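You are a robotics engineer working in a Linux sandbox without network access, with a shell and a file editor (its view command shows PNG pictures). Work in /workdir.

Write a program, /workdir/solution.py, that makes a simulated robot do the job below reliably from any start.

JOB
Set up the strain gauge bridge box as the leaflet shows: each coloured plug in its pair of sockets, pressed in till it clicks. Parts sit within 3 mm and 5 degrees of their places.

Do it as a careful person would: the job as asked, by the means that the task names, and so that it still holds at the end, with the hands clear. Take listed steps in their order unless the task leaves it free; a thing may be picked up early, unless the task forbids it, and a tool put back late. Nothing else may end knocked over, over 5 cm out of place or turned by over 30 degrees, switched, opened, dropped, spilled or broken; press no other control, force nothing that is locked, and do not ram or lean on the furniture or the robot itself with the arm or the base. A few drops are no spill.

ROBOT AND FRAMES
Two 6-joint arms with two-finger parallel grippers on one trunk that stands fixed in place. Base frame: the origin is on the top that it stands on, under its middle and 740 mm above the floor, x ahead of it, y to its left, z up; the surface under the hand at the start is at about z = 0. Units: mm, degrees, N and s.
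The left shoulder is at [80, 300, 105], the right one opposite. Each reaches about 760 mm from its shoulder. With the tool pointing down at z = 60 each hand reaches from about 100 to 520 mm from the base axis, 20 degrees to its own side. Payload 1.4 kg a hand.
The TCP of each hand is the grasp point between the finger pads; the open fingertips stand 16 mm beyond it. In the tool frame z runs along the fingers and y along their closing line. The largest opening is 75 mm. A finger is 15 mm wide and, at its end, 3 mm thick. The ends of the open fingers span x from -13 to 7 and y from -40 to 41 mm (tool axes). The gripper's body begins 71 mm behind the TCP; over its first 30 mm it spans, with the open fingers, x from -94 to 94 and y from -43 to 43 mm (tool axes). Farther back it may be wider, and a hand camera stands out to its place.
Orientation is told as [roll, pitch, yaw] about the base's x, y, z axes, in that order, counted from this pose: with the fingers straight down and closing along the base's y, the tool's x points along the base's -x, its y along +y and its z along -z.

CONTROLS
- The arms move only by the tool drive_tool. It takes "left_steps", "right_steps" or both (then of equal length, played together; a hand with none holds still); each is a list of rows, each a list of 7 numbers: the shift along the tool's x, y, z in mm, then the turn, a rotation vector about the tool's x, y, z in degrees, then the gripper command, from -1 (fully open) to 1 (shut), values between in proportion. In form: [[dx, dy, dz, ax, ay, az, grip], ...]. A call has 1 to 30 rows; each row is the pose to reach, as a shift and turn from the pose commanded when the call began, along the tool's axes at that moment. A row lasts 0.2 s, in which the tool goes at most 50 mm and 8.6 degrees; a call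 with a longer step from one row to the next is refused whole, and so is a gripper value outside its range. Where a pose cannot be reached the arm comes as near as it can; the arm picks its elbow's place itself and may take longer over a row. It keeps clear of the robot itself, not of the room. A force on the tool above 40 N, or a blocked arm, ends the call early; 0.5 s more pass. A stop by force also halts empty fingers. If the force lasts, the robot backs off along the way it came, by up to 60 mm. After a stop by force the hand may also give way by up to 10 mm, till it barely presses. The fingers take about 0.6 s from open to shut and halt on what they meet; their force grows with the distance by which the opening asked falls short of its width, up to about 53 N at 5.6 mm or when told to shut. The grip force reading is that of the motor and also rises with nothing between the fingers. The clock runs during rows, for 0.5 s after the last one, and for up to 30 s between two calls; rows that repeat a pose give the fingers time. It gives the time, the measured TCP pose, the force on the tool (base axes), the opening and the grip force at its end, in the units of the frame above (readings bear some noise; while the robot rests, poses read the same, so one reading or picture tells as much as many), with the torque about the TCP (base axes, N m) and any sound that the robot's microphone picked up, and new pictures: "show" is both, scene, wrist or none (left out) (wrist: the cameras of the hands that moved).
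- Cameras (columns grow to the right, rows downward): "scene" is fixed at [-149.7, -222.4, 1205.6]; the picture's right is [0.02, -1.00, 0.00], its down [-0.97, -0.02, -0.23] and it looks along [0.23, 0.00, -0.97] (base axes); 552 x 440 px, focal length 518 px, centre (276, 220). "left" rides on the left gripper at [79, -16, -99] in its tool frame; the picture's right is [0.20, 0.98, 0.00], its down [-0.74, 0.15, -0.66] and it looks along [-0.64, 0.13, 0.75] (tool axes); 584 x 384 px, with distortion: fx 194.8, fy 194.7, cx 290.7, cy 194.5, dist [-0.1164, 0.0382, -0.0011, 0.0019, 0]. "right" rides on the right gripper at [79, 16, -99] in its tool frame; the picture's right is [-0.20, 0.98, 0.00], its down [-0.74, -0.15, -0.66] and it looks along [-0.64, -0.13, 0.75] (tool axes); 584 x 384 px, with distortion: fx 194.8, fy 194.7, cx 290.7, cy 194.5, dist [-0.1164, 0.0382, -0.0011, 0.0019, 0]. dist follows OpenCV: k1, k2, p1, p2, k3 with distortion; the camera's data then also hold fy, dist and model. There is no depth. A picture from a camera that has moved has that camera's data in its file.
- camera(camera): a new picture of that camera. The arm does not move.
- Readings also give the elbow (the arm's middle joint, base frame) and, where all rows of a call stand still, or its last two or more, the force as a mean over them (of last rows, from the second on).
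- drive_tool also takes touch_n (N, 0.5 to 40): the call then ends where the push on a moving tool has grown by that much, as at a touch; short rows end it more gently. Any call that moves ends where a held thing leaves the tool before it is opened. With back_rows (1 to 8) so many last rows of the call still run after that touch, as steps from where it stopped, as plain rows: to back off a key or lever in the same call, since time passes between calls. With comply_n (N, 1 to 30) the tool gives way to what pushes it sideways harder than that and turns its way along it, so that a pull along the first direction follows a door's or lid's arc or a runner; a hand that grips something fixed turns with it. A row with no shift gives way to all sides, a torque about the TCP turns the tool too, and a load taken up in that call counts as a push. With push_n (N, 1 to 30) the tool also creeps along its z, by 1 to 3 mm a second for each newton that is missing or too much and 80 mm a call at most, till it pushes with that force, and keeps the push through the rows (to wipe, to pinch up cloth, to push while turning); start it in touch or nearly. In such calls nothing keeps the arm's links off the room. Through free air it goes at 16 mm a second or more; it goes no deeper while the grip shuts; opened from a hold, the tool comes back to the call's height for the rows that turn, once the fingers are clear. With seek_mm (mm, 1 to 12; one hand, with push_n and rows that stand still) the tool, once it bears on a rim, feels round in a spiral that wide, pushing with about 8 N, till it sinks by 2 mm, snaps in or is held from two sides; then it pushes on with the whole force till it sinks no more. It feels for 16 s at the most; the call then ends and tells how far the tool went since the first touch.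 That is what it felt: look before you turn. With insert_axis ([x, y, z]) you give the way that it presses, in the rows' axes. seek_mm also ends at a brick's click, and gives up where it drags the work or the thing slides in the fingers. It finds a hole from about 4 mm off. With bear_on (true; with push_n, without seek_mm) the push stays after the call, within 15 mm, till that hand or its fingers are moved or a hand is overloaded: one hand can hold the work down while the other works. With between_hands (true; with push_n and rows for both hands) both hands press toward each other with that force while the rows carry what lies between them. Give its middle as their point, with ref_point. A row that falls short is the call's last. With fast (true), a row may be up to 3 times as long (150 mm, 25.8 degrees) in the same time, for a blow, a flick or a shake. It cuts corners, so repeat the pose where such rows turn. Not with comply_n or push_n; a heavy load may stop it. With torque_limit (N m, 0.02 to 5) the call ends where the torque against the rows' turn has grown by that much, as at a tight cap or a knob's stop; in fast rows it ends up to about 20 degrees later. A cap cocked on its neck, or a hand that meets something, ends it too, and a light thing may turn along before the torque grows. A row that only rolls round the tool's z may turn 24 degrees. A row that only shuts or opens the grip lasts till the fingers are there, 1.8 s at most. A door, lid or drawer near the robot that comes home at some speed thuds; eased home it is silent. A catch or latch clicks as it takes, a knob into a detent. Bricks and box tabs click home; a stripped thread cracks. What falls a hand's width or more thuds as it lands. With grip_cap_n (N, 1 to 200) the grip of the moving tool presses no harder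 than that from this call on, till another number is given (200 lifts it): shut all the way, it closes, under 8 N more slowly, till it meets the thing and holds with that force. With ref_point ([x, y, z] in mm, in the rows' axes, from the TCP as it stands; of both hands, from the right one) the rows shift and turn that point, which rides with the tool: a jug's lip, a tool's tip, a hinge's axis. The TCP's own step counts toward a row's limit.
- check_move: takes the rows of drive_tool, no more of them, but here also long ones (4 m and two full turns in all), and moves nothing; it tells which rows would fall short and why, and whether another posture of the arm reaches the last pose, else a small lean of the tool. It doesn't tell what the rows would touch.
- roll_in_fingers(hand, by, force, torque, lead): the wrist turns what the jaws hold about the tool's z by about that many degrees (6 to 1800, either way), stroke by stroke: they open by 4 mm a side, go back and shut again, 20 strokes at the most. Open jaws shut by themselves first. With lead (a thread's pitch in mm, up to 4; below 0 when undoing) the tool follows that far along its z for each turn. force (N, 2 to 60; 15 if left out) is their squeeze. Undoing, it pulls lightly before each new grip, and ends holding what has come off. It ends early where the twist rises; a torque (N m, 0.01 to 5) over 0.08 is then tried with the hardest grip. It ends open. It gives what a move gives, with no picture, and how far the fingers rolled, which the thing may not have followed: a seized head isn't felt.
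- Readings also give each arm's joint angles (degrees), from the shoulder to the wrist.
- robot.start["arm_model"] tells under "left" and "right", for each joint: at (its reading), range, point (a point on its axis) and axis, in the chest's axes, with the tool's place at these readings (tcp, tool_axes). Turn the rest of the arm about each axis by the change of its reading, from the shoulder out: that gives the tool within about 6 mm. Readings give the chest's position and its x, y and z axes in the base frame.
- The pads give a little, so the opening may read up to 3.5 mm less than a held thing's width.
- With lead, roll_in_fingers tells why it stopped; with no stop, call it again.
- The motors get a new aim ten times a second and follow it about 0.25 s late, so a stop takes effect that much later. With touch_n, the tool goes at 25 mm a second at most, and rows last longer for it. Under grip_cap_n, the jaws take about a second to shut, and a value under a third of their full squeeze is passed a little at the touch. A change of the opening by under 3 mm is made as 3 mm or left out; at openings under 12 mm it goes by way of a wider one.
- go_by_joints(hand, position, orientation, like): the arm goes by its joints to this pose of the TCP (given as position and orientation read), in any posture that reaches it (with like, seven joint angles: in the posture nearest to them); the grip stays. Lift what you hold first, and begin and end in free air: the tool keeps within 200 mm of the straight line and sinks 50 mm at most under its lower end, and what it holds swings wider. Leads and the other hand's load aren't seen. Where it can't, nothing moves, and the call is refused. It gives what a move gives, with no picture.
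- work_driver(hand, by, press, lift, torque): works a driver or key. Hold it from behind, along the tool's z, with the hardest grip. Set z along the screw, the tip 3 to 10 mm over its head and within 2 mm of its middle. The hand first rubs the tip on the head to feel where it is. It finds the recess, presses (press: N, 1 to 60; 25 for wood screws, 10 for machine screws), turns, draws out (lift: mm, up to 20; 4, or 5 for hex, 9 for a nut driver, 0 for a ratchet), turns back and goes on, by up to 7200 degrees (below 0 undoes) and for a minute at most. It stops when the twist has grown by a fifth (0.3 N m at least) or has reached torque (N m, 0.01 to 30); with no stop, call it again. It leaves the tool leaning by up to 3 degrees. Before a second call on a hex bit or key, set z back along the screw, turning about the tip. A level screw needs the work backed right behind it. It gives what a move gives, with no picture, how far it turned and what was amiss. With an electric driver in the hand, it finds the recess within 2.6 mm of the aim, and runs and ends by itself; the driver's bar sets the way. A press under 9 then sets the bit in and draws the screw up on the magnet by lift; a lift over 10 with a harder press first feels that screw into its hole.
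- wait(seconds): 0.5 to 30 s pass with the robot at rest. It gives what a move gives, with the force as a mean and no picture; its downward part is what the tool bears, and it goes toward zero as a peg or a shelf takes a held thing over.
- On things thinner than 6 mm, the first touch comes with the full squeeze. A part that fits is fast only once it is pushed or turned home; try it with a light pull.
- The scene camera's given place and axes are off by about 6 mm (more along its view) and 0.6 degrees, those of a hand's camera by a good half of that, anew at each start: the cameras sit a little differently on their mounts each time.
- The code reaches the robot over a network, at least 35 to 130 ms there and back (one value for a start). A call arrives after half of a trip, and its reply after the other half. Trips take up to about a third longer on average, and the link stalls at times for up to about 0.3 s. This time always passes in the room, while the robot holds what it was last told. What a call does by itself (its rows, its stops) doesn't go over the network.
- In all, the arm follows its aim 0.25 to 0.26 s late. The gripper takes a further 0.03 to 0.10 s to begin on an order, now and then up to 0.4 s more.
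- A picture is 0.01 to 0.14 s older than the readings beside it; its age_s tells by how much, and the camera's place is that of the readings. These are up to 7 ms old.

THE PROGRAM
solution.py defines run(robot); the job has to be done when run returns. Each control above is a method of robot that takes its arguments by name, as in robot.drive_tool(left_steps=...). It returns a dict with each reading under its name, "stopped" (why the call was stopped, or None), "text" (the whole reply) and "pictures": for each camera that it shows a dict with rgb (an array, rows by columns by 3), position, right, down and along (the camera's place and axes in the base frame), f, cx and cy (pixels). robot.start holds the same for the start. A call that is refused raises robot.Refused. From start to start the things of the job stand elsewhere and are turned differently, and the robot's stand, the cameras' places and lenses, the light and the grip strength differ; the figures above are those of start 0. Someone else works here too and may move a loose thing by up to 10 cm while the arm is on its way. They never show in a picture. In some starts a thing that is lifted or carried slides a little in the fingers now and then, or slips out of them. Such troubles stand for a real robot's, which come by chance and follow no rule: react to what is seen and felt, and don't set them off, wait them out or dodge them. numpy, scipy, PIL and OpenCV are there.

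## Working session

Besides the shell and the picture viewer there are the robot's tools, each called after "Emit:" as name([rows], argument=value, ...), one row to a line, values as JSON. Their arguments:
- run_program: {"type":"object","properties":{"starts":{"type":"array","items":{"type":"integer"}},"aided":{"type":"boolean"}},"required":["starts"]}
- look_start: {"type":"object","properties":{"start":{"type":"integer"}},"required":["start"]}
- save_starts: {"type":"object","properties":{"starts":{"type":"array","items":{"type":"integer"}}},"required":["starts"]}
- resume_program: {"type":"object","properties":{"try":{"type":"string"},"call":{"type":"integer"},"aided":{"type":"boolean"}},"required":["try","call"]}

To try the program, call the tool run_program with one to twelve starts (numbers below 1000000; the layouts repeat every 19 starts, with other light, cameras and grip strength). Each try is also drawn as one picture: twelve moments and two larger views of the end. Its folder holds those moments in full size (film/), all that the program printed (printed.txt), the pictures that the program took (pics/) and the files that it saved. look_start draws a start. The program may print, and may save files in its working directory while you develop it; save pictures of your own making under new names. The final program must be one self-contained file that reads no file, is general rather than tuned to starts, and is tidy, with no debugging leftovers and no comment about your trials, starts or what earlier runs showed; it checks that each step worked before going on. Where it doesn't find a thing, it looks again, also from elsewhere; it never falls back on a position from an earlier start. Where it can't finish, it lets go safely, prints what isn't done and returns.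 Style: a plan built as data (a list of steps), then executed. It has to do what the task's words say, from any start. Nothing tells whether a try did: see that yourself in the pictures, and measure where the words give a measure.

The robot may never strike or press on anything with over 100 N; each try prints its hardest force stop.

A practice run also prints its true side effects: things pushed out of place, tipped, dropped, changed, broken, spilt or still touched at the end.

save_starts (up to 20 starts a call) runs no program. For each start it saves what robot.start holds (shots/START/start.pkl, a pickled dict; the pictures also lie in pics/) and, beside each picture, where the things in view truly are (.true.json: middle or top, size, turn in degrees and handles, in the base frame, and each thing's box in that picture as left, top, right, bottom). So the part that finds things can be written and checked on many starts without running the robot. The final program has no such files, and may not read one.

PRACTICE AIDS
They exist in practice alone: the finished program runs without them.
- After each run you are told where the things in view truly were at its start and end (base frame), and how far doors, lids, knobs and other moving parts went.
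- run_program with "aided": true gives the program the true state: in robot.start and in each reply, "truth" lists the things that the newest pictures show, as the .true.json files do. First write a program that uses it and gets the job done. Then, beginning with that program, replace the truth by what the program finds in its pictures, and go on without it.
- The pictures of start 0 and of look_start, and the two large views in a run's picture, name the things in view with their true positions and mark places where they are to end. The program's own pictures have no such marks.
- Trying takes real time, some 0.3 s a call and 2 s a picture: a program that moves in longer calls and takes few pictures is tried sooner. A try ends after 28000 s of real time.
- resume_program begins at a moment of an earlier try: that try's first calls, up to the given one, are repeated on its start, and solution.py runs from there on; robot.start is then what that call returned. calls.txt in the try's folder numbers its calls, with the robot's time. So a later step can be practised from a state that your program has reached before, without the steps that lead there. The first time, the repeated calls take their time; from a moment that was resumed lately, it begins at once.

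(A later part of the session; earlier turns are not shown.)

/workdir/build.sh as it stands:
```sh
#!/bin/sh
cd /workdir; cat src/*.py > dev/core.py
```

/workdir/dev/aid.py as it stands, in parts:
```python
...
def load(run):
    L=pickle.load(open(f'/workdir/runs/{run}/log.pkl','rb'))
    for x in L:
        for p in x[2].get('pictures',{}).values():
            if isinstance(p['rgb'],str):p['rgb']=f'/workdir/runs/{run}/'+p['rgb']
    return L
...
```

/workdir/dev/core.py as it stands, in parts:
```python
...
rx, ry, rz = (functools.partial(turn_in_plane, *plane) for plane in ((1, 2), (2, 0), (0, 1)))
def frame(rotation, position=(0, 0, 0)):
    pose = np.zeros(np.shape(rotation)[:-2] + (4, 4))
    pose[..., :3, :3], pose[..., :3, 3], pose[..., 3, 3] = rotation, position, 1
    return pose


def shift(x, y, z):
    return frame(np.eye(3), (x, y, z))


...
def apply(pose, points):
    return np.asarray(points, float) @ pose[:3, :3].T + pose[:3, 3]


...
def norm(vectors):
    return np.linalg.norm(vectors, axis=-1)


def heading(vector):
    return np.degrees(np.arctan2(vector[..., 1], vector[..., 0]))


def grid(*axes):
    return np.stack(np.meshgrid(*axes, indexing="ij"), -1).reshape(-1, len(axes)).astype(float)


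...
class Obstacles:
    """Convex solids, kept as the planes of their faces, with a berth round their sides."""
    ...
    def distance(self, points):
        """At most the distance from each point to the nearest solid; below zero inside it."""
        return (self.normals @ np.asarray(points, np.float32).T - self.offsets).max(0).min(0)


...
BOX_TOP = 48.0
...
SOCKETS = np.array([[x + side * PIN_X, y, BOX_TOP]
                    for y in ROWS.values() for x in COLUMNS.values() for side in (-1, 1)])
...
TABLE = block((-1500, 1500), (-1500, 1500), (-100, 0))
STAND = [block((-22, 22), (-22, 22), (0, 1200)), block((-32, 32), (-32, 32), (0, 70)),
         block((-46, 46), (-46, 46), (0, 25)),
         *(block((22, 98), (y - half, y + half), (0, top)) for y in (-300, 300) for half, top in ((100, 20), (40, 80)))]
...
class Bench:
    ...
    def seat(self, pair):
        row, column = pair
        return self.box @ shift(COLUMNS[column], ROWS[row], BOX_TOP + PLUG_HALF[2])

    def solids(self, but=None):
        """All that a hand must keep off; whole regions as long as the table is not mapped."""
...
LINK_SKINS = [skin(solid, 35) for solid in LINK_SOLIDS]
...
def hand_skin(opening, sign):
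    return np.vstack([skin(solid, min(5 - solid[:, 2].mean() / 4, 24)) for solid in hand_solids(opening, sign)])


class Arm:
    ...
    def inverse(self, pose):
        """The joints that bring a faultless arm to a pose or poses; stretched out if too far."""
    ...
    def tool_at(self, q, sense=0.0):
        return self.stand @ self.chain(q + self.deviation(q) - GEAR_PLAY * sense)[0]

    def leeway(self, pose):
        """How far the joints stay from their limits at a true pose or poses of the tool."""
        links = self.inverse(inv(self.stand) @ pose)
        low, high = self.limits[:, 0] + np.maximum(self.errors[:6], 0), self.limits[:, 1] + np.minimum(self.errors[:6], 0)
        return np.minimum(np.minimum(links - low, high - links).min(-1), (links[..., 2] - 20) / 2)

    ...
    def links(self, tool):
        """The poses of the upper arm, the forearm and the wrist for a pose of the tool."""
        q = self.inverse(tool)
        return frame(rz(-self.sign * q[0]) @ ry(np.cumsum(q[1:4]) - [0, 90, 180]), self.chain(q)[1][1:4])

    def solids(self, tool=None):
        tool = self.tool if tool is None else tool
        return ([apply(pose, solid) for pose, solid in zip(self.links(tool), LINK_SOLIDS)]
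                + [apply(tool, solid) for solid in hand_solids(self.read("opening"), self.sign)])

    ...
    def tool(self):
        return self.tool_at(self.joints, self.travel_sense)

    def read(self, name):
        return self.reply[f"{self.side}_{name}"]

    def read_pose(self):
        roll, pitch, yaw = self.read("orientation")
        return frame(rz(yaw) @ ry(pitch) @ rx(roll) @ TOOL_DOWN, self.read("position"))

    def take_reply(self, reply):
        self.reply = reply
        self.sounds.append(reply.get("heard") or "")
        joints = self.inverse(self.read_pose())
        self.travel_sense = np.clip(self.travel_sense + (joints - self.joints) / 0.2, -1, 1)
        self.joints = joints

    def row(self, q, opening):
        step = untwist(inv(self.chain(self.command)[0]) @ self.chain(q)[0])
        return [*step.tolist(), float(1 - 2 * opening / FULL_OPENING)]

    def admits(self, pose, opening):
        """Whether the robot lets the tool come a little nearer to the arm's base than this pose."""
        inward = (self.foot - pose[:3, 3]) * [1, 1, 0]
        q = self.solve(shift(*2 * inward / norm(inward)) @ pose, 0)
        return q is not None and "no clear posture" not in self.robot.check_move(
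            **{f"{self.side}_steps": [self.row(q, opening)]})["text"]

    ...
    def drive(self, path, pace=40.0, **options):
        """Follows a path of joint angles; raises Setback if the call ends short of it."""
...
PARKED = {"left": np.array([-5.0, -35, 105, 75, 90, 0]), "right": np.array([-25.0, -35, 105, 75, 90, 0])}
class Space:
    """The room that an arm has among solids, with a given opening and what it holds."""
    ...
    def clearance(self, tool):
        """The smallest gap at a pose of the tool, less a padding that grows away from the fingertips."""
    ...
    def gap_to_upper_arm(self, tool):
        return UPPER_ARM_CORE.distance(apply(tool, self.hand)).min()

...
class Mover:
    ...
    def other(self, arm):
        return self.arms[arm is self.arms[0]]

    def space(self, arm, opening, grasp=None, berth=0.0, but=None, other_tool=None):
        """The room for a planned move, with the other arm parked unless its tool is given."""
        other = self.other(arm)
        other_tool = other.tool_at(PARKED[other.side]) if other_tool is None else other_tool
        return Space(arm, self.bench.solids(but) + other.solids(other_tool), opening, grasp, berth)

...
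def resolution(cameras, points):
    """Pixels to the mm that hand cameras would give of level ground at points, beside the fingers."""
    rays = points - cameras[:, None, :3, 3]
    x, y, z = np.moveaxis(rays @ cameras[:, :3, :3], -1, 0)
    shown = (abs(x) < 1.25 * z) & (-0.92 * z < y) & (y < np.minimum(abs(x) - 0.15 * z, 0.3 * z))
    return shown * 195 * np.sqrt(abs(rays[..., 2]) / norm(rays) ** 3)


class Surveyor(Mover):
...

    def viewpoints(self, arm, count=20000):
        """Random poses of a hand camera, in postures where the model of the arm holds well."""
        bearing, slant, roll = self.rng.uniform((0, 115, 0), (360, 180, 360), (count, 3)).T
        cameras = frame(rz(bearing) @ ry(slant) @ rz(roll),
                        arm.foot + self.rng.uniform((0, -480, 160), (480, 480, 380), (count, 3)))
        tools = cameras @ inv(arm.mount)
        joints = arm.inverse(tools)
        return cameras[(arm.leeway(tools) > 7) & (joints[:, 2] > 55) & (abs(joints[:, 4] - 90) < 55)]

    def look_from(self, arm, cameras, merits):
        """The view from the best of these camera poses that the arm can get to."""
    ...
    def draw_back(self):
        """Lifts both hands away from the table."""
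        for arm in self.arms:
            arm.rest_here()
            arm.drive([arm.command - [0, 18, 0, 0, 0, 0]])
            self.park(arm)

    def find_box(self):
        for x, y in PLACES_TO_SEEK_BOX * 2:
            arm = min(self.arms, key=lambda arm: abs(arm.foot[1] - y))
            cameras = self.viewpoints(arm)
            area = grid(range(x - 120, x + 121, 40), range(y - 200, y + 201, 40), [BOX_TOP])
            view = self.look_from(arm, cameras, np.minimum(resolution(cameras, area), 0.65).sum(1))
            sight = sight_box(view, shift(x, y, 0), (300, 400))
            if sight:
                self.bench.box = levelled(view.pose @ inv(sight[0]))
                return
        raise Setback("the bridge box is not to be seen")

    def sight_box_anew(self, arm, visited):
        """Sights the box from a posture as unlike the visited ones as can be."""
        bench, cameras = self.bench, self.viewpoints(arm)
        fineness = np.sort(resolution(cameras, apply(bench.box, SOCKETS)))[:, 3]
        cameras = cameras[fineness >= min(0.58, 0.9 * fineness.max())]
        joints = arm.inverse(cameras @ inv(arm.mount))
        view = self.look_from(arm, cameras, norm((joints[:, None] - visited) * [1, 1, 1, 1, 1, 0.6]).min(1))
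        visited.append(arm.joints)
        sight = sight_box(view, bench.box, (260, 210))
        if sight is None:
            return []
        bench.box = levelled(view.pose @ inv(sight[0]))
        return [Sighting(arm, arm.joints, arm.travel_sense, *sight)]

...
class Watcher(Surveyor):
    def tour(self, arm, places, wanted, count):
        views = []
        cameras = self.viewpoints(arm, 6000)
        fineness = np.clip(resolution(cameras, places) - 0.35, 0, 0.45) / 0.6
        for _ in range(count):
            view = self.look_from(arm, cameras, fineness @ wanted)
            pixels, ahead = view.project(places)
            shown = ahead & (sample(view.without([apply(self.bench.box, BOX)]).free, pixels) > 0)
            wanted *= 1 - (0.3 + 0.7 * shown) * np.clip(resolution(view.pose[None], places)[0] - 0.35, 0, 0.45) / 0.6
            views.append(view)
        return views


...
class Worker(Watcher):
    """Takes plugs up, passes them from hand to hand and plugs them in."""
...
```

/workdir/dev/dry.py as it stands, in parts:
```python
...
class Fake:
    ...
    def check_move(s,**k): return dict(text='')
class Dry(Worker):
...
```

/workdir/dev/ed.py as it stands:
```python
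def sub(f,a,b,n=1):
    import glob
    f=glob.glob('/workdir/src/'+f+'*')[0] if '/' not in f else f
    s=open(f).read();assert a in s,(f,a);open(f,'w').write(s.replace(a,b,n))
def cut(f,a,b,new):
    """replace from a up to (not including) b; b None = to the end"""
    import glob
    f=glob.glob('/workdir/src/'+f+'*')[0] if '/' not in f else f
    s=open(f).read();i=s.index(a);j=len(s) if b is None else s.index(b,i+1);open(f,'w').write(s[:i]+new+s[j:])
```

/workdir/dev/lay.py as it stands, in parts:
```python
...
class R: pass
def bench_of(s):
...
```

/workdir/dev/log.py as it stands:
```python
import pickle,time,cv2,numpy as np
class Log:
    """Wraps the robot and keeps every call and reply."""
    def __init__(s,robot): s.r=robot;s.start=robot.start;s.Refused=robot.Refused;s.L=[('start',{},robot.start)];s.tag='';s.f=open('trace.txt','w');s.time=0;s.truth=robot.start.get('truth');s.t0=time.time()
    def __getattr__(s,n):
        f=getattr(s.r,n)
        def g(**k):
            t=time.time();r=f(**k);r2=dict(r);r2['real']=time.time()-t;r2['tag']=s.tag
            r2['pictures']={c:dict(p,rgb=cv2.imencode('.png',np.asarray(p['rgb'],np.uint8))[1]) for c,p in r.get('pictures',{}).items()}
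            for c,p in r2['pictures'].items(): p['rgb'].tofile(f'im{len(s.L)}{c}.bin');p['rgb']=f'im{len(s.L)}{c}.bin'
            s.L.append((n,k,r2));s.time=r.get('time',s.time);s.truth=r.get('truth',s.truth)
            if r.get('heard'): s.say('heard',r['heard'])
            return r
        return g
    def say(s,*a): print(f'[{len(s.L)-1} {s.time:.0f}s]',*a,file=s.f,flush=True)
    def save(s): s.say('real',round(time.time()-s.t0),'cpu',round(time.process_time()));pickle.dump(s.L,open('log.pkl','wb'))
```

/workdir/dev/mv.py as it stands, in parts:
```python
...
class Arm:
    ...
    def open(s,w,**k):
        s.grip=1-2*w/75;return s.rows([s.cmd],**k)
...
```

```bash
cd /workdir && python3 - <<'E'
import sys;sys.path.insert(0,'dev')
from ed import *
cut('j_',"    def viewpoints","        tools = cameras",'''    def viewpoints(self, arm, targets, count=8000):
        """Random poses of a hand camera that show one of the targets, where the arm's model holds well."""
        places = arm.foot + self.rng.uniform((0, -500, 160), (480, 500, 380), (count, 3))
        rays = self.rng.choice(targets, count) - places
        roll, aside, above = self.rng.uniform((0, -25, -32), (360, 25, -18), (count, 3)).T
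        slant = np.degrees(np.arccos(rays[:, 2] / norm(rays)))
        cameras = frame(rz(heading(rays)) @ ry(slant) @ rz(roll) @ ry(aside) @ rx(above), places)
''')
sub('j_','''            cameras = self.viewpoints(arm)
            area = grid(range(x - 120, x + 121, 40), range(y - 200, y + 201, 40), [BOX_TOP])
''','''            area = grid(range(x - 120, x + 121, 40), range(y - 200, y + 201, 40), [BOX_TOP])
            cameras = self.viewpoints(arm, [(x, y, BOX_TOP)])
''')
cut('j_',"        bench, cameras = self.bench","        visited.append",'''        bench, sockets = self.bench, apply(self.bench.box, SOCKETS)
        cameras = self.viewpoints(arm, [sockets.mean(0)], 50000)
        fineness = np.sort(resolution(cameras, sockets))[:, 3]
        novelty = norm((arm.inverse(cameras @ inv(arm.mount))[:, None] - visited) * [1, 1, 1, 1, 1, 0.6]).min(1)
        view = self.look_from(arm, cameras, novelty * np.clip((fineness - 0.5) / 0.07, 0.01, 1) + 50 * fineness)
''')
sub('j_',"self.viewpoints(arm, 6000)","self.viewpoints(arm, places[wanted > 0.2])")
E
./build.sh; cat > /tmp/t.py <<'E'
import sys;sys.argv=sys.argv[:1]
exec(open('/workdir/dev/dry.py').read())
core.sight_box=lambda *a:None
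for n in (0,1,16):
    r=Fake(n);w=Dry(r);B=bench_of(n);w.bench.box=B.box
    for a in w.arms:a.drive([PARKED[a.side]])
    for a in w.arms:
        V=[a.joints];t=time.time();t0=r.time;f=[]
        for i in range(9):w.sight_box_anew(a,V);f.append(np.sort(resolution((a.tool@a.mount)[None],apply(B.box,SOCKETS)))[0,3])
        print(n,a.side,round(time.time()-t,1),round(r.time-t0),np.array(f),np.min(V[1:],0),np.max(V[1:],0))
E
python3 /tmp/t.py
```

```text
0 right 1.0 46 [0.65 0.73 0.75 0.58 0.71 0.81 0.61 0.58 0.6 ] [-74.86 -55.26 103.86  66.04  50.96 -86.37] [ 59.47   0.11 133.64  80.89 119.08 102.21]
0 left 0.9 28 [0.57 0.57 0.53 0.56 0.55 0.56 0.6  0.55 0.55] [  57.47   22.9    58.15   -3.48   59.21 -103.59] [ 72.07  40.43  96.25  63.28  84.45 109.25]
1 right 0.9 49 [0.61 0.58 0.79 0.69 0.58 0.69 0.62 0.65 0.64] [ -30.98  -57.06   81.82   28.63   40.59 -106.69] [ 62.19  18.23 150.56  77.7  129.99 110.49]
1 left 1.0 44 [0.67 0.57 0.57 0.62 0.56 0.55 0.63 0.79 0.59] [  39.56   10.63   56.48    3.3    55.25 -110.48] [ 75.21  40.2  110.09  75.82 109.7  110.59]
16 right 0.9 51 [0.57 0.65 0.6  0.57 0.61 0.62 0.66 0.59 0.68] [  15.34  -55.2    66.67   10.51   38.12 -107.05] [107.17  29.12 159.59  79.29 137.1  109.25]
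16 left 0.9 49 [0.82 0.63 0.57 0.57 0.63 0.57 0.63 0.61 0.59] [  27.09  -14.96   59.1    11.25   48.99 -104.88] [ 78.89  31.15 134.18  80.82 117.62  90.14]
```

Emit:
run_program(starts=[3,14], aided=true)

```text
start 3: the program ran to its end; ended at 528 s after 317 calls; force stops 0; side effects: none; picture: runs/017_start3/film.png
truly, at the start (base frame, mm): bridge box middle [285.0, -255.0, 24.0], turned -90.0 degrees; black link plug middle [317.0, -45.0, 31.0], turned -89.0 degrees; blue dummy plug middle [312.0, -464.0, 31.0], turned -90.0 degrees; yellow shunt plug middle [149.0, -109.0, 8.0], turned -16.0 degrees; white gain plug middle [86.0, -140.0, 8.0], turned -93.0 degrees; black link plug middle [158.0, -486.0, 8.0], turned -165.0 degrees; green dummy plug middle [124.0, -3.0, 8.0], turned 88.0 degrees; red shunt plug middle [172.0, -321.0, 8.0], turned 6.0 degrees; orange gain plug middle [315.0, 27.0, 31.0], turned -89.0 degrees; black link plug middle [409.0, -164.0, 8.0], turned 122.0 degrees; red shunt plug middle [312.0, -536.0, 31.0], turned -90.0 degrees; white gain plug middle [341.0, -455.0, 14.0], turned -4.0 degrees; leaflet middle [570.0, -229.0, 133.0], turned -91.0 degrees; resistor board middle [310.0, -500.0, 11.0], turned -90.0 degrees; plug board middle [314.0, -9.0, 11.0], turned -89.0 degrees
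truly, at the end (base frame, mm): bridge box middle [285.0, -255.0, 24.0], turned -90.0 degrees; black link plug middle [317.0, -45.0, 31.0], turned -89.0 degrees; blue dummy plug middle [319.0, -227.0, 57.0], turned -90.0 degrees; yellow shunt plug middle [319.0, -283.0, 57.0], turned -90.0 degrees; white gain plug middle [86.0, -140.0, 8.0], turned -93.0 degrees; black link plug middle [317.0, -171.0, 64.0], turned 90.0 degrees; green dummy plug middle [124.0, -3.0, 8.0], turned 88.0 degrees; red shunt plug middle [172.0, -321.0, 8.0], turned 6.0 degrees; orange gain plug middle [315.0, 27.0, 31.0], turned -89.0 degrees; black link plug middle [409.0, -164.0, 8.0], turned 122.0 degrees; red shunt plug middle [312.0, -536.0, 31.0], turned -90.0 degrees; white gain plug middle [341.0, -455.0, 14.0], turned -4.0 degrees; plug board middle [314.0, -9.0, 11.0], turned -89.0 degrees; resistor board middle [309.0, -500.0, 11.0], turned -90.0 degrees; leaflet middle [570.0, -229.0, 133.0], turned -91.0 degrees

start 14: the program ran to its end; ended at 730 s after 574 calls; force stops 0; side effects: none; picture: runs/017_start14/film.png
truly, at the start (base frame, mm): bridge box middle [294.0, -208.0, 24.0], turned -94.0 degrees; black link plug middle [326.0, 8.0, 31.0], turned -90.0 degrees; blue dummy plug middle [299.0, -411.0, 31.0], turned -92.0 degrees; yellow shunt plug middle [145.0, -169.0, 8.0], turned -41.0 degrees; white gain plug middle [424.0, -52.0, 8.0], turned 70.0 degrees; black link plug middle [384.0, -388.0, 14.0], turned 68.0 degrees; green dummy plug middle [144.0, -19.0, 8.0], turned 44.0 degrees; red shunt plug middle [409.0, -479.0, 13.0], turned 121.0 degrees; orange gain plug middle [326.0, 80.0, 31.0], turned -90.0 degrees; black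 link plug middle [258.0, 196.0, 8.0], turned 45.0 degrees; red shunt plug middle [296.0, -483.0, 31.0], turned -92.0 degrees; white gain plug middle [338.0, -619.0, 8.0], turned -121.0 degrees; leaflet middle [578.0, -231.0, 133.0], turned -96.0 degrees; resistor board middle [295.0, -447.0, 11.0], turned -92.0 degrees; plug board middle [324.0, 44.0, 11.0], turned -90.0 degrees
truly, at the end (base frame, mm): bridge box middle [294.0, -208.0, 24.0], turned -94.0 degrees; black link plug middle [291.0, -124.0, 57.0], turned -94.0 degrees; blue dummy plug middle [329.0, -183.0, 57.0], turned -94.0 degrees; yellow shunt plug middle [326.0, -239.0, 57.0], turned -94.0 degrees; white gain plug middle [238.0, -289.0, 61.0], turned -94.0 degrees; black link plug middle [250.0, -121.0, 57.0], turned 86.0 degrees; green dummy plug middle [288.0, -180.0, 63.0], turned -94.0 degrees; red shunt plug middle [242.0, -233.0, 63.0], turned 86.0 degrees; orange gain plug middle [280.0, -291.0, 57.0], turned -94.0 degrees; black link plug middle [333.0, -127.0, 57.0], turned 86.0 degrees; red shunt plug middle [284.0, -236.0, 57.0], turned -94.0 degrees; white gain plug middle [322.0, -295.0, 57.0], turned -94.0 degrees; resistor board middle [295.0, -447.0, 11.0], turned -92.0 degrees; plug board middle [324.0, 44.0, 11.0], turned -90.0 degrees; leaflet middle [578.0, -231.0, 133.0], turned -96.0 degrees
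```

```bash
cd /workdir; cut -c1-190 runs/017_start3/trace.txt | head -70; echo; cut -c1-190 runs/017_start14/trace.txt | grep -v " box \|opening" | tail -n 30
```

```text
[54 106s] fit [1.2  2.78 1.08 0.58 2.61 1.2  0.78 1.44 1.28 1.27 1.51 1.33 0.97 0.67 1.75 1.05 1.09 1.49] 3.2841490226769503
[54 106s] right [ 0.    0.7  -0.62 -0.42  0.45  0.49 -2.23 -0.5   4.17 -0.14  0.07  0.1   0.04  0.1  -0.69 -0.09 -1.36  0.24]
[54 106s] left [ 0.    0.58 -0.36  3.01  1.5   1.7   0.75  2.17  0.44 -0.32  0.01 -0.03 -0.04 -0.1   0.79  0.01 -1.17 -0.4 ]
[75 152s] W [ 0.36  0.06  0.    0.    0.   -0.02]
[75 152s] survey 11 2
[75 152s] pick black right 34.0 0.0 50.0 [ 156.16 -479.55    8.  ]
[87 167s]  opening 33.1
[87 167s] hand right [317.45   2.28 159.46] 3.0
[105 191s]  opening 15.1
[105 191s] plug left (1, 'bridge') [  0.   -12.56 179.56] [ 3.32  0.   15.23]
[107 195s]  box 14 [0.67 0.06 0.  ] [0.2  0.14 0.  ]
[110 197s]  box 11 [-0.25  0.52  0.  ] [0.22 0.15 0.  ]
[119 205s]  press [5] False [-0.73 -0.5   9.29]
[123 211s]  press [10, 15, 19, 23] False [-2.96 -3.87 -1.27]
[126 218s] pick blue right 16.0 0.0 32.0 [ 311.98 -464.37   38.  ]
[140 235s]  opening 15.1
[140 235s] plug right (1, 'dummy') [0. 0. 0.] [-0.47 -0.   15.6 ]
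[142 238s]  box 12 [-0.41 -0.66  0.  ] [0.12 0.08 0.  ]
[145 240s]  box 11 [-0.08  0.2   0.  ] [0.11 0.09 0.  ]
[151 245s]  press [5] False [0.16 0.46 9.2 ]
[154 248s] heard snap
[154 248s]  press [10, 15, 19, 23] True [ 0.88  0.1  -1.93]
[157 253s] pick yellow left 34.0 1.0 50.0 [ 147.19 -116.03    8.  ]
[168 268s]  opening 33.1
[168 268s] hand left [248.93 133.22 147.81] 0.0
[186 291s]  opening 15.1
[186 291s] plug right (1, 'shunt') [0. 0. 0.] [ 0.19 -0.   15.86]
[189 297s]  box 12 [-0.65 -0.4   0.  ] [0.14 0.11 0.  ]
[192 298s]  box 12 [0.02 0.47 0.  ] [0.07 0.08 0.  ]
[201 306s]  press [5] False [0.23 0.24 9.37]
[204 310s] heard snap
[204 310s]  press [10, 15, 19, 23] True [ 1.42  0.38 -0.94]
[207 314s] pick white left 34.0 0.0 50.0 [  79.12 -139.91    8.  ]
[217 328s] SETBACK the left arm stopped: row 3 (row 3: the arm would meet the robot's body; short by 8.0 mm and 0.0 degrees)
[242 384s] W [-0.33  0.26  0.    0.    0.   -0.02]
[242 384s] survey 8 2
[242 384s] pick white left 34.0 0.0 50.0 [  79.31 -139.22    8.  ]
[250 392s] SETBACK the left arm stopped: row 3 (row 3: the arm would meet the robot's body; short by 11.0 mm and 0.0 degrees)
[275 449s] W [-0.33  0.26  0.    0.    0.   -0.02]
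[275 449s] survey 8 2
[275 449s] pick white left 34.0 0.0 50.0 [  79.31 -139.22    8.  ]
[282 456s] SETBACK the left arm stopped: row 3 (row 3: the arm would meet the robot's body; short by 8.0 mm and 0.0 degrees)
[310 518s] W [-0.33  0.26  0.    0.    0.   -0.02]
[310 518s] survey 8 2
[310 518s] pick white left 34.0 0.0 50.0 [  79.31 -139.22    8.  ]
[317 528s] SETBACK the left arm stopped: row 3 (row 3: the arm would meet the robot's body; short by 5.0 mm and 0.0 degrees)
[317 528s] Traceback (most recent call last):
  File "/workdir/dev/t1.py", line 60, in run
    try:w.advance(c,pair)
        ~~~~~~~~~^^^^^^^^
  File "/workdir/dev/core.py", line 1150, in advance
    return self.take_up(self.plan_pick(self.plugs_of(colour), pair))
           ~~~~~~~~~~~~^^^^^^^^^^^^^^^^^^^^^^^^^^^^^^^^^^^^^^^^^^^^^
  File "/workdir/dev/t1.py", line 11, in take_up
    s.r.tag='pick';s.r.say('pick',p.plug.colour,p.arm.side,p.grasp.width,round(p.grasp.cost,1),p.opening,p.plug.pose[:3,3]);super().take_up(p);s.r.say(' opening',p.arm.read('opening'))
                                                                                                                            ~~~~~~~~~~~~~~~^^^
  File "/workdir/dev/core.py", line 1064, in take_up
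    self.close_in(arm, above(0), trim)
    ~~~~~~~~~~~~~^^^^^^^^^^^^^^^^^^^^^
  File "/workdir/dev/core.py", line 802, in close_in
    arm.straight(goal, pace=8, trim=trim)
    ~~~~~~~~~~~~^^^^^^^^^^^^^^^^^^^^^^^^^
  File "/workdir/dev/core.py", line 405, in straight
    self.drive([q + trim for q in path], pace * 1.2, **options)
    ~~~~~~~~~~^^^^^^^^^^^^^^^^^^^^^^^^^^^^^^^^^^^^^^^^^^^^^^^^^
  File "/workdir/dev/core.py", line 381, in drive
    raise Setback(f"the {self.side} arm stopped: {reason}")
core.Setback: the left arm stopped: row 3 (row 3: the arm would meet the robot's body; short by 5.0 mm and 0.0 degrees)

[317 528s] real 602 cpu 13

[346 459s]  press [10, 15, 19, 23] False [-5.14 -3.99 -1.81]
[349 465s] pick red right 16.0 0.0 32.0 [ 295.8  -483.29   38.  ]
[360 479s] plug right (2, 'shunt') [0. 0. 0.] [-0.19  0.   15.16]
[370 487s]  press [5] False [ 0.67 -0.3  11.19]
[374 491s] heard snap
[374 491s]  press [10, 15, 19, 23] True [ 1.57 -1.44 -2.1 ]
[377 495s] pick orange right 16.0 2.0 32.0 [325.91  79.71  38.  ]
[388 508s] plug right (2, 'gain') [0. 0. 0.] [ 3.05  0.   16.64]
[399 518s]  press [5] False [ 0.79  0.35 11.2 ]
[403 522s] heard snap
[403 522s]  press [10, 15, 19, 23] True [ 1.44 -0.46 -1.51]
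[406 526s] pick black right 34.0 2.2 46.0 [ 390.3  -390.93   14.  ]
[416 537s] hand right [293.94   5.16 121.37] 2.0
[435 559s] plug left (3, 'bridge') [  0.  -0. 180.] [ 3.88  0.   15.77]
[449 572s]  press [5] False [-0.48 -0.97  6.99]
[452 576s] heard snap
[452 576s]  press [10, 15, 19, 23] True [-1.36 -2.32 -5.81]
[455 580s] pick red right 34.0 1.0 50.0 [ 414.74 -475.74   12.03]
[467 595s] hand right [301.52  -0.87 129.31] 4.0
[485 616s] plug left (3, 'shunt') [  0.    -6.28 179.89] [ 6.47  0.   14.77]
[497 628s]  press [5] False [-2.57 -1.47  6.55]
[500 634s]  press [10, 15, 19, 23] False [-4.63 -4.33 -2.46]
[503 639s] pick white right 34.0 1.8 50.0 [430.46 -54.71   8.  ]
[517 658s] lay right [142.54 116.12   9.  ]
[523 666s] pick white left 34.0 0.7 50.0 [141.83 114.65   8.  ]
[534 683s] hand left [333.11  61.87 152.06] 0.0
[553 709s] plug right (3, 'gain') [0. 0. 0.] [-0.64 -0.   16.96]
[567 721s]  press [5] False [ 1.56 -1.21  7.56]
[570 724s]  press [10, 15, 19, 23] False [ 2.07 -0.35 -2.13]
[574 730s] real 1179 cpu 18
```

```bash
cd /workdir; cut -c1-150 runs/017_start14/trace.txt | grep "plug \|press\|SETB\|fit\|W " | head -24; python3 - <<'E'
import sys;sys.path.insert(0,'/workdir/dev')
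from aid import *
L=load('017_start14')
import collections
t=collections.Counter();n=collections.Counter()
for a,k,r in L[1:]: t[a]+=r['real'];n[a]+=1
print(t,n)
for i in list(range(366,376))+list(range(493,502))+list(range(563,572)):
    a,k,r=L[i]
    if a=='drive_tool':
        s='left' if 'left_steps' in k else 'right';print(i,np.array(r[s+'_position']),np.array(r[s+'_orientation']),np.array(r[s+'_contact_force']),r[s+'_opening'],r[s+'_finger_force'],r.get('heard'))
E
```

```text
[62 120s] fit [3.28 2.06 1.67 1.66 1.65 1.77 1.61 2.17 3.04 1.84 1.47 2.7  1.42 1.16 1.22 1.04 1.53 2.03] 3.689550745109422
[87 172s] W [ 0.3  -0.13  0.    0.    0.   -0.01]
[111 200s] plug right (1, 'bridge') [  0.  -0. 180.] [-1.23 -0.   17.05]
[121 209s]  press [5] False [-0.43 -0.34  8.56]
[125 213s]  press [10, 15, 19, 23] True [-0.84 -0.45 -2.72]
[139 230s] plug right (1, 'dummy') [0. 0. 0.] [ 0.23 -0.   15.7 ]
[149 238s]  press [5] False [ 1.01 -0.28  9.36]
[152 241s]  press [10, 15, 19, 23] True [ 2.18 -0.91 -1.32]
[189 284s] plug right (1, 'shunt') [0. 0. 0.] [ 0.44 -0.   16.6 ]
[199 294s]  press [5] False [ 0.16 -0.3  10.18]
[202 297s]  press [10, 15, 19, 23] True [ 1.09 -0.87 -1.15]
[254 361s] plug right (1, 'gain') [0. 0. 0.] [-1.01 -0.   15.58]
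[264 370s]  press [5] False [ 0.36 -0.6  10.82]
[268 374s]  press [10, 15, 19, 23] True [ 1.37 -0.66  0.06]
[281 390s] plug right (2, 'bridge') [0. 0. 0.] [ 1.85  0.   17.15]
[291 398s]  press [5] False [ 0.65 -0.26  9.91]
[295 402s]  press [10, 15, 19, 23] True [ 0.57 -0.45 -1.06]
[328 441s] plug left (2, 'dummy') [4. 0. 0.] [-4.25  0.   14.9 ]
[342 454s]  press [5] False [-2.22 -0.97  8.31]
[346 459s]  press [10, 15, 19, 23] False [-5.14 -3.99 -1.81]
[360 479s] plug right (2, 'shunt') [0. 0. 0.] [-0.19  0.   15.16]
[370 487s]  press [5] False [ 0.67 -0.3  11.19]
[374 491s]  press [10, 15, 19, 23] True [ 1.57 -1.44 -2.1 ]
[388 508s] plug right (2, 'gain') [0. 0. 0.] [ 3.05  0.   16.64]
Counter({'drive_tool': 1070.284176826477, 'camera': 92.03409171104431, 'go_by_joints': 1.1850242614746094}) Counter({'drive_tool': 421, 'camera': 151, 'go_by_joints': 2})
367 [ 284.7 -235.   100. ] [ -1.3   0.5 -94.3] [ 1.3 -0.8  2.1] 15.4 54.4 None
368 [ 284.8 -235.4   97.6] [ -1.3   0.5 -94.3] [-0.2 -0.7  1.1] 15.4 55.4 None
369 [ 284.7 -235.8   91.1] [ -1.2   0.6 -94.5] [1.2 1.2 4.2] 15.0 55.9 None
370 [ 284.2 -235.7   90.6] [ -1.2   0.4 -94.3] [1.7 0.1 5.6] 15.0 54.7 None
371 [ 283.5 -235.8   85.8] [ -1.9  -0.1 -94.3] [-0.6  0.   5.4] 15.0 55.4 None
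372 [ 283.8 -236.8   83.1] [ -1.8  -0.1 -94.2] [ 0.8  0.6 12.5] 15.0 54.9 None
373 [ 284.  -236.9   81.8] [ -1.7  -0.1 -94.2] [ 1.3  1.1 17.2] 15.0 55.0 None
374 [ 282.9 -237.2   77.3] [ -2.   -0.2 -94.3] [-0.1  0.2 17.7] 15.0 55.0 snap
375 [ 284.2 -235.2   79.1] [ -1.5   0.4 -94.1] [-1.2  0.2  0.5] 15.0 55.1 None
493 [ 226.4 -241.4  116.4] [  2.3 -37.8 -93.2] [ 2.2 -9.4  2.9] 15.0 55.3 None
494 [ 227.2 -242.4  120. ] [  2.9 -38.5 -93.8] [ 2.3 -4.   1.4] 15.0 55.2 None
495 [ 226.3 -242.5  120.8] [  3.  -38.6 -93.9] [ 0.5 -2.3  0.4] 15.0 54.8 None
496 [ 226.1 -242.1  114.9] [  3.  -38.6 -93.9] [ 1.9 -4.5  2.8] 15.0 55.0 None
497 [ 224.2 -240.3  109. ] [  2.3 -38.  -93.4] [ 0.5 -2.5  6.3] 15.0 55.0 None
498 [ 224.  -239.7  104.3] [  1.8 -37.7 -92.9] [-1.6  4.2  8.9] 15.0 55.1 None
499 [ 222.  -239.   101.8] [  1.4 -37.5 -92.9] [ 0.7 -1.9 15.3] 15.0 55.4 None
500 [ 221.5 -238.3   99.7] [  1.  -37.3 -92.7] [-1.5  5.7 18.3] 15.0 55.3 None
501 [ 225.1 -240.2  106.6] [  1.8 -38.4 -92.9] [ 2.5 -2.1  1.1] 15.0 54.9 None
563 [ 238.4 -285.9   99. ] [ -1.3   0.3 -94.3] [ 0.4 -0.7 -0.4] 15.0 55.3 None
564 [ 238.5 -286.1   99. ] [ -1.3   0.3 -94.3] [-1.2 -0.5 -1.6] 15.0 55.1 None
565 [ 239.8 -286.7  100.3] [ -1.2   0.2 -94.4] [-2.3  0.4 -1.2] 15.0 55.1 None
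566 [ 240.5 -287.2   94. ] [ -1.1   0.2 -94.4] [4.3 0.7 2. ] 15.0 54.7 None
567 [ 237.7 -288.9   89.2] [ -1.9  -0.3 -94.3] [0.  0.4 1.1] 15.0 54.5 None
568 [ 238.4 -288.8   85.3] [ -1.7  -0.3 -94.2] [1.4 0.1 6.2] 15.0 55.0 None
569 [ 238.6 -289.4   81.4] [ -1.6  -0.4 -94.2] [ 1.4  0.9 10.3] 15.0 55.1 None
570 [ 238.4 -289.4   79.5] [ -1.4  -0.5 -94.2] [ 2.9 -0.8 17.8] 15.0 54.6 None
571 [ 238.5 -288.4   80.3] [ -1.2   0.  -94.1] [-1.4  1.1 -1.3] 15.0 55.2 None
```

View /workdir/runs/017_start14/film.png

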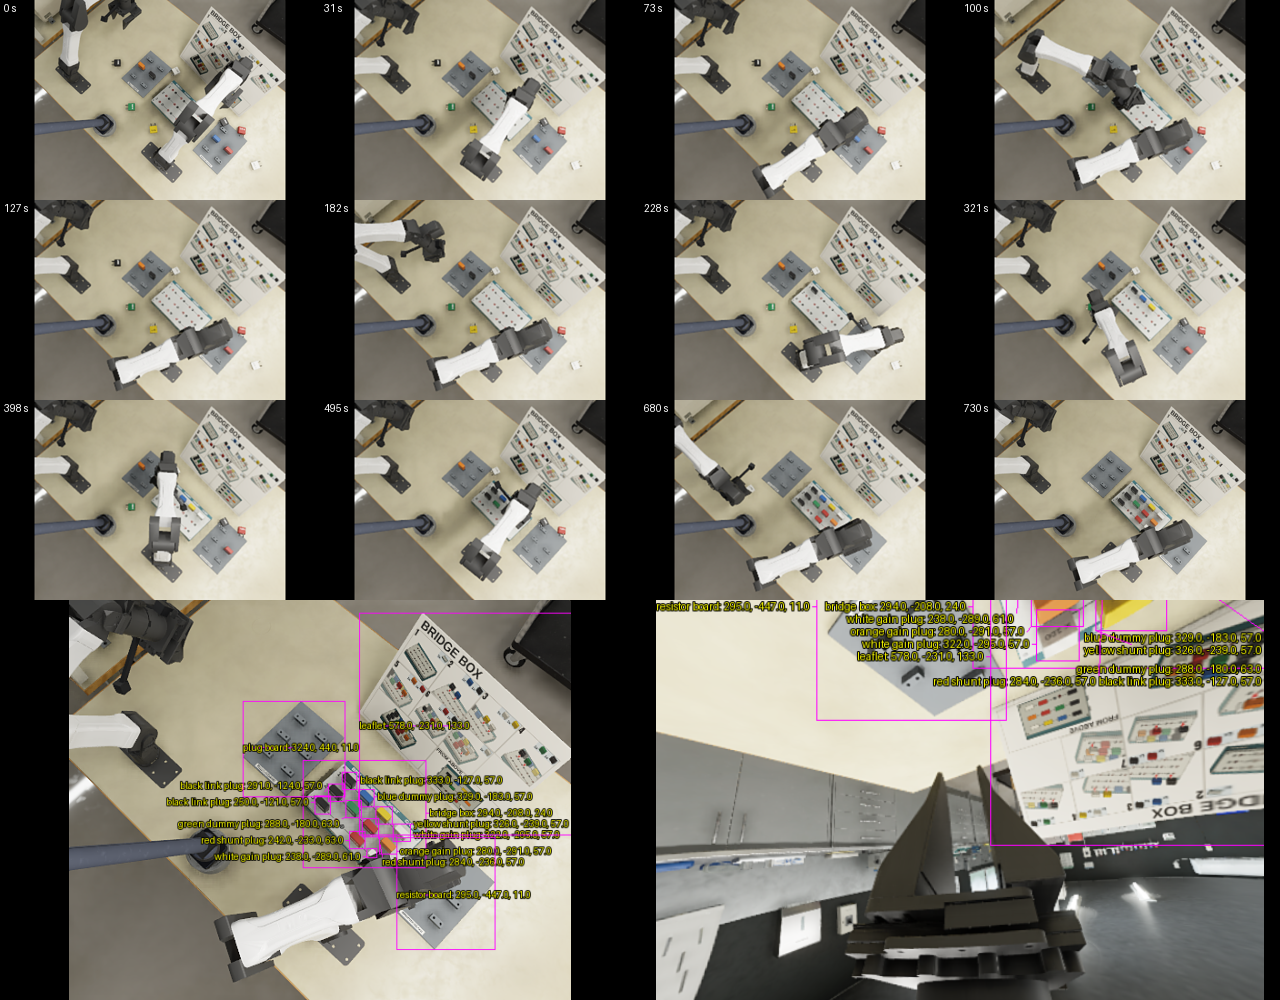

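```bash
cd /workdir; python3 - <<'E'
import sys;sys.path.insert(0,'/workdir/dev')
from lay import *
L=load('017_start3');r=R();r.start=L[0][2];a=Arm(r,'left')
for i,(n,k,x) in enumerate(L):
    if any('out of reach' in key for key in x):
        a.take_reply(x);T=a.read_pose();print(i,a.joints,T[:3,3],x['left_elbow'])
        for p,s in zip([*a.links(T),T],LINK_SKINS+[hand_skin(50,1.)]):
            P=apply(p,s);j=norm(P[:,:2]).argmin();print('  ',P[j],norm(P[j,:2]).round(),s[j],Obstacles(STAND[:3]).distance(P).min())
print([k for k in L[0][2].keys()]);print({k:v for k,v in L[0][2]['arm_model'].items() if k not in('left','right')})
E
```

```text
216 [82.14 40.61 69.97 65.5  87.31 77.8 ] [  71.1 -152.    37.3] [85.9, 110.0, 306.1]
   [ 51.96  51.14 309.54] 73.0 [ 38. -42. 302.] 29.956078
   [ 60.3    5.29 318.38] 61.0 [ 89.2  -40.    47.33] 32.59809
   [  79.86 -107.12  293.03] 134.0 [-35. -36.  20.] 81.833
   [  -1.92 -113.86  172.66] 114.0 [  80.   22. -135.] 54.991295
249 [82.07 40.7  69.   66.25 87.45 77.42] [  72.3 -152.9   40.7] [86.0, 110.0, 304.8]
   [ 52.32  50.8  309.17] 73.0 [ 38. -42. 302.] 30.322998
   [ 60.7    5.18 319.62] 61.0 [ 89.2  -40.    47.33] 32.794994
   [  80.48 -107.8   296.49] 135.0 [-35. -36.  20.] 82.48647
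   [  -0.97 -114.11  175.74] 114.0 [  80.   22. -135.] 55.78089
281 [82.05 40.57 69.61 65.88 87.4  77.81] [  72.1 -152.1   39.1] [85.9, 110.2, 305.0]
   [ 52.32  51.28 309.7 ] 73.0 [ 38. -42. 302.] 30.321095
   [ 60.73   5.53 319.21] 61.0 [ 89.2  -40.    47.33] 32.889965
   [  80.5  -107.14  294.9 ] 134.0 [-35. -36.  20.] 82.26794
   [  -1.22 -114.07  174.33] 114.0 [  80.   22. -135.] 55.098343
316 [82.04 40.06 71.24 64.28 87.29 77.72] [  71.8 -151.7   35.9] [86.0, 112.0, 306.9]
   [ 52.11  53.09 311.69] 74.0 [ 38. -42. 302.] 31.088428
   [ 60.56   7.06 318.77] 61.0 [ 89.2  -40.    47.33] 32.904873
   [  80.21 -104.62  291.23] 132.0 [-35. -36.  20.] 81.98066
   [  -1.37 -112.39  170.84] 112.0 [  80.   22. -135.] 54.36593
['stopped', 'text', 'time', 'left_position', 'left_orientation', 'left_contact_force', 'left_torque', 'left_opening', 'left_finger_force', 'left_joint angles', 'left_elbow', 'right_position', 'right_orientation', 'right_contact_force', 'right_torque', 'right_opening', 'right_finger_force', 'right_joint angles', 'right_elbow', 'chest position', 'chest axes', 'truth', 'pictures', 'arm_model']
{}
```

```bash
cd /workdir && cat > solution.py <<'E'
import sys;sys.path.insert(0,'/workdir/dev')
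from aid import *
def run(robot):
    w=Worker(robot);w.draw_back();out=[];O=Obstacles(STAND[:3]);rng=w.rng
    for a in w.arms:
        sp=Space(a,[TABLE]+w.other(a).solids(),40);n=0
        while n<250:
            q=rng.uniform([45,-20,50,-20,40,-110],[100,70,130,85,140,110]);T=a.tool_at(q)
            P=[apply(p,s) for p,s in zip([*a.links(T),T],LINK_SKINS+[hand_skin(40,a.sign)])];d=[O.distance(p).min() for p in P]
            if not 0<min(d)<90 or sp.clearance(T)<30:continue
            n+=1;out.append((a.side,q,d,robot.check_move(**{a.side+'_steps':[a.row(q,40)]})['text']))
    pickle.dump(out,open('body.pkl','wb'))
E
```

```text
(no output)
```

Emit:
run_program(starts=[3], aided=true)

```text
start 3: the program ran to its end; ended at 82 s after 506 calls; force stops 0; side effects: none; picture: runs/018_start3/film.png
truly, at the start (base frame, mm): bridge box middle [285.0, -255.0, 24.0], turned -90.0 degrees; black link plug middle [317.0, -45.0, 31.0], turned -89.0 degrees; blue dummy plug middle [312.0, -464.0, 31.0], turned -90.0 degrees; yellow shunt plug middle [149.0, -109.0, 8.0], turned -16.0 degrees; white gain plug middle [86.0, -140.0, 8.0], turned -93.0 degrees; black link plug middle [158.0, -486.0, 8.0], turned -165.0 degrees; green dummy plug middle [124.0, -3.0, 8.0], turned 88.0 degrees; red shunt plug middle [172.0, -321.0, 8.0], turned 6.0 degrees; orange gain plug middle [315.0, 27.0, 31.0], turned -89.0 degrees; black link plug middle [409.0, -164.0, 8.0], turned 122.0 degrees; red shunt plug middle [312.0, -536.0, 31.0], turned -90.0 degrees; white gain plug middle [341.0, -455.0, 14.0], turned -4.0 degrees; leaflet middle [570.0, -229.0, 133.0], turned -91.0 degrees; resistor board middle [310.0, -500.0, 11.0], turned -90.0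 degrees; plug board middle [314.0, -9.0, 11.0], turned -89.0 degrees
truly, at the end (base frame, mm): bridge box middle [285.0, -255.0, 24.0], turned -90.0 degrees; black link plug middle [317.0, -45.0, 31.0], turned -89.0 degrees; blue dummy plug middle [312.0, -464.0, 31.0], turned -90.0 degrees; yellow shunt plug middle [149.0, -109.0, 8.0], turned -16.0 degrees; white gain plug middle [86.0, -140.0, 8.0], turned -93.0 degrees; black link plug middle [158.0, -486.0, 8.0], turned -165.0 degrees; green dummy plug middle [124.0, -3.0, 8.0], turned 88.0 degrees; orange gain plug middle [315.0, 27.0, 31.0], turned -89.0 degrees; black link plug middle [409.0, -164.0, 8.0], turned 122.0 degrees; red shunt plug middle [312.0, -536.0, 31.0], turned -90.0 degrees; white gain plug middle [341.0, -455.0, 14.0], turned -4.0 degrees; resistor board middle [310.0, -500.0, 11.0], turned -90.0 degrees; plug board middle [314.0, -9.0, 11.0], turned -89.0 degrees; leaflet middle [570.0, -229.0, 133.0], turned -91.0 degrees
```

```bash
cd /workdir && python3 - <<'E'
import sys;sys.path.insert(0,'/workdir/dev')
from lay import *
import collections,re
o=pickle.load(open('runs/018_start3/body.pkl','rb'))
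for t,n in collections.Counter(re.sub(r'-?[\d.]+','#',x[3]) for x in o).most_common(8):print(n,t[:330])
bad=np.array(['no clear' in x[3] for x in o]);D=np.array([x[2] for x in o]);w=D.argmin(1);m=D.min(1)
for k in range(4): print(k,'bad',np.sort(m[bad&(w==k)])[::-1][:8].round(),'ok',np.sort(m[~bad&(w==k)])[:8].round())
E
```

```text
393 every row is in reach
79 right hand would fall short: row # (row #: joint # at its end (# is at the shoulder); short by # mm and # degrees; another posture of the arm reaches the last pose)
22 left hand would fall short: row # (row #: joint # at its end (# is at the shoulder); short by # mm and # degrees; another posture of the arm reaches the last pose)
3 right hand would fall short: row # (row #: joint # at its end (# is at the shoulder); short by # mm and # degrees; no clear posture reaches the last pose from here; it does with the tool turned by [#, #, #] degrees about the base axes)
2 right hand would fall short: row # (row #: the arm would meet the robot's body; short by # mm and # degrees; another posture of the arm reaches the last pose)
1 left hand would fall short: row # (row #: joint #, # at its end (# is at the shoulder); short by # mm and # degrees; another posture of the arm reaches the last pose)
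0 bad [] ok [62. 69. 69. 70. 72. 81. 82. 82.]
1 bad [] ok [ 5.  6.  7.  8. 10. 12. 15. 16.]
2 bad [] ok [ 2.  3.  4.  4.  6.  6.  7. 13.]
3 bad [16.  1.  1.] ok [0. 0. 0. 0. 1. 1. 1. 2.]
```

```bash
cd /workdir && cat > /tmp/t.py <<'E'
import sys;sys.argv=sys.argv[:1]
exec(open('/workdir/dev/dry.py').read())
r=Fake(17);w=Dry(r);w.bench=b=bench_of(17);b.loose=[];pair=(3,'gain');b.plugged={p:1 for c,p in PLAN_[:-1]}
print(b.seat(pair)[:3,3])
tips=shift(0,0,-30)
for a in w.arms:
  sp=w.space(a,22,but=pair)
  for g in w.top_grasps:
    o=[]
    for cant in (0,-4,-8,-12,-16):
        T=shift(0,0,5)@b.seat(pair)@tips@frame(rx(cant))@inv(tips)@g.tool;U=shift(0,0,47)@T
        if a.leeway(T)>-5:o.append(f'{cant}: lw{a.leeway(T):.0f}/{a.leeway(U):.0f} cl{sp.clearance(T):.0f}/{sp.clearance(U):.0f} up{sp.gap_to_upper_arm(inv(a.links(T)[0])@T):.0f}')
    if o:print(a.side,g.tool[0,2].round(2),o,a.inverse(T).round())
print(a.limits)
E
python3 /tmp/t.py
```

```text
[ 153.1 -310.2   64. ]
right 0.0 ['0: lw9/-1 cl7/23 up7', '-4: lw8/-2 cl11/28 up12', '-8: lw8/-3 cl8/33 up17', '-12: lw7/-4 cl6/33 up22', '-16: lw6/-5 cl3/32 up26'] [-21. -20. 132.  83.  95.  72.]
right 0.0 ['0: lw8/-2 cl6/22 up6', '-4: lw7/-3 cl11/27 up11', '-8: lw7/-4 cl8/32 up16', '-12: lw6/-5 cl6/33 up21', '-16: lw5/-6 cl3/32 up26'] [ 12. -21. 133.  83.  86. -77.]
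right -0.14 ['0: lw9/-1 cl8/20 up8', '-4: lw9/-2 cl11/23 up12', '-8: lw8/-3 cl8/28 up15', '-12: lw7/-4 cl5/32 up20', '-16: lw6/-5 cl2/31 up23'] [-29. -17. 132.  82.  90.  64.]
right -0.14 ['0: lw6/-3 cl8/27 up8', '-4: lw6/-4 cl11/32 up14', '-8: lw6/-5 cl8/34 up20', '-12: lw5/-6 cl5/33 up24', '-16: lw4/-7 cl3/31 up28'] [  2. -22. 132.  85.  81. -86.]
right 0.14 ['0: lw8/-2 cl7/27 up7', '-4: lw7/-3 cl11/32 up14', '-8: lw7/-4 cl8/34 up20', '-12: lw6/-5 cl5/33 up24', '-16: lw5/-6 cl3/31 up28'] [-12. -21. 132.  84. 101.  81.]
right 0.14 ['0: lw8/-2 cl7/19 up7', '-4: lw8/-3 cl11/22 up11', '-8: lw7/-3 cl8/26 up15', '-12: lw7/-4 cl5/30 up18', '-16: lw6/-5 cl2/31 up21'] [ 20. -18. 133.  83.  91. -69.]
right -0.28 ['0: lw9/-2 cl10/20 up10', '-4: lw8/-3 cl10/22 up14', '-8: lw8/-4 cl8/25 up17', '-12: lw7/-4 cl5/28 up19', '-16: lw6/-5 cl2/30 up22'] [-36. -13. 132.  83.  85.  58.]
right -0.28 ['0: lw4/-6 cl12/29 up12', '-4: lw4/-6 cl11/34 up17', '-8: lw3/-7 cl8/33 up21', '-12: lw3/-8 cl5/32 up26', '-16: lw2/-8 cl2/30 up29'] [ -7. -21. 132.  86.  75. -95.]
right 0.28 ['0: lw5/-4 cl10/28 up10', '-4: lw5/-5 cl11/33 up16', '-8: lw5/-6 cl8/33 up21', '-12: lw4/-6 cl5/32 up25', '-16: lw3/-7 cl2/30 up29'] [ -2. -21. 132.  85. 106.  90.]
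right 0.28 ['0: lw8/-3 cl9/21 up9', '-4: lw8/-3 cl8/22 up12', '-8: lw7/-4 cl7/23 up15', '-12: lw7/-5 cl5/26 up18', '-16: lw6/-5 cl2/29 up21'] [ 28. -15. 134.  83.  96. -61.]
right -0.41 ['0: lw8/-3 cl11/22 up11', '-4: lw8/-4 cl8/22 up15', '-8: lw7/-4 cl6/24 up18', '-12: lw7/-5 cl5/26 up21', '-16: lw6/-6 cl2/28 up23'] [-42.  -8. 132.  83.  81.  51.]
right -0.41 ['0: lw-0/-10 cl10/28 up10', '-4: lw0/-10 cl11/33 up16', '-8: lw1/-10 cl8/32 up20', '-12: lw0/-10 cl5/31 up24', '-16: lw0/-11 cl2/30 up29'] [ -16.  -19.  131.   89.   71. -105.]
right 0.41 ['0: lw1/-8 cl10/26 up10', '-4: lw2/-8 cl11/31 up14', '-8: lw2/-9 cl8/32 up19', '-12: lw2/-9 cl5/31 up23', '-16: lw1/-10 cl2/30 up28'] [  7. -20. 132.  87. 111. 100.]
right 0.41 ['0: lw8/-4 cl6/21 up9', '-4: lw8/-4 cl5/23 up13', '-8: lw7/-5 cl3/24 up17', '-12: lw7/-5 cl-1/25 up20', '-16: lw6/-6 cl-4/27 up23'] [ 34. -10. 134.  83. 100. -55.]
right -0.53 ['0: lw8/-4 cl11/20 up11', '-4: lw7/-5 cl8/22 up15', '-8: lw7/-5 cl6/24 up19', '-12: lw6/-6 cl4/25 up23', '-16: lw5/-6 cl2/27 up25'] [-47.  -2. 132.  84.  78.  46.]
right -0.53 ['-8: lw-3/-14 cl6/32 up17', '-12: lw-2/-14 cl4/31 up22', '-16: lw-3/-14 cl2/29 up29'] [ -25.  -15.  131.   91.   67. -114.]
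right 0.53 ['0: lw-5/-13 cl8/21 up8', '-4: lw-2/-13 cl8/26 up12', '-8: lw-2/-12 cl6/31 up16', '-12: lw-1/-12 cl4/31 up20', '-16: lw-1/-13 cl2/29 up25'] [ 16. -17. 132.  90. 116. 109.]
right 0.53 ['0: lw8/-5 cl-8/17 up9', '-4: lw7/-5 cl-10/20 up14', '-8: lw7/-5 cl-13/23 up17', '-12: lw6/-6 cl-13/25 up21', '-16: lw6/-6 cl-11/26 up24'] [ 40.  -4. 134.  83. 104. -49.]
left 0.14 ['0: lw-3/-4 cl-23/-20 up176', '-4: lw-3/-5 cl-20/-25 up179', '-8: lw-3/-6 cl-21/-26 up181', '-12: lw-3/-6 cl-22/-27 up184', '-16: lw-3/-7 cl-21/-27 up186'] [ 76.  71.  14.  92.  73. -14.]
left 0.28 ['0: lw-3/-3 cl-15/-21 up158', '-4: lw-3/-3 cl-14/-17 up160', '-8: lw-3/-3 cl-14/-18 up163', '-12: lw-3/-3 cl-14/-19 up165', '-16: lw-3/-3 cl-13/-17 up168'] [ 76.  70.  14.  85.  71. -12.]
left 0.41 ['0: lw-3/-3 cl-16/-14 up141', '-4: lw-3/-3 cl-4/-7 up144', '-8: lw-3/-3 cl-6/-10 up146', '-12: lw-3/-3 cl-2/-14 up149', '-16: lw-3/-3 cl-2/-13 up151'] [ 75.  69.  14.  77.  69. -10.]
left 0.53 ['0: lw-3/-3 cl-9/-11 up123', '-4: lw-3/-3 cl-4/-2 up125', '-8: lw-3/-3 cl-2/-5 up128', '-12: lw-3/-3 cl1/-2 up130', '-16: lw-3/-3 cl1/-5 up133'] [75. 69. 14. 69. 68. -7.]
[[-148.  173.]
 [ -88.  118.]
 [   2.  175.]
 [ -88.   88.]
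 [   2.  178.]
 [-118.  118.]]
```

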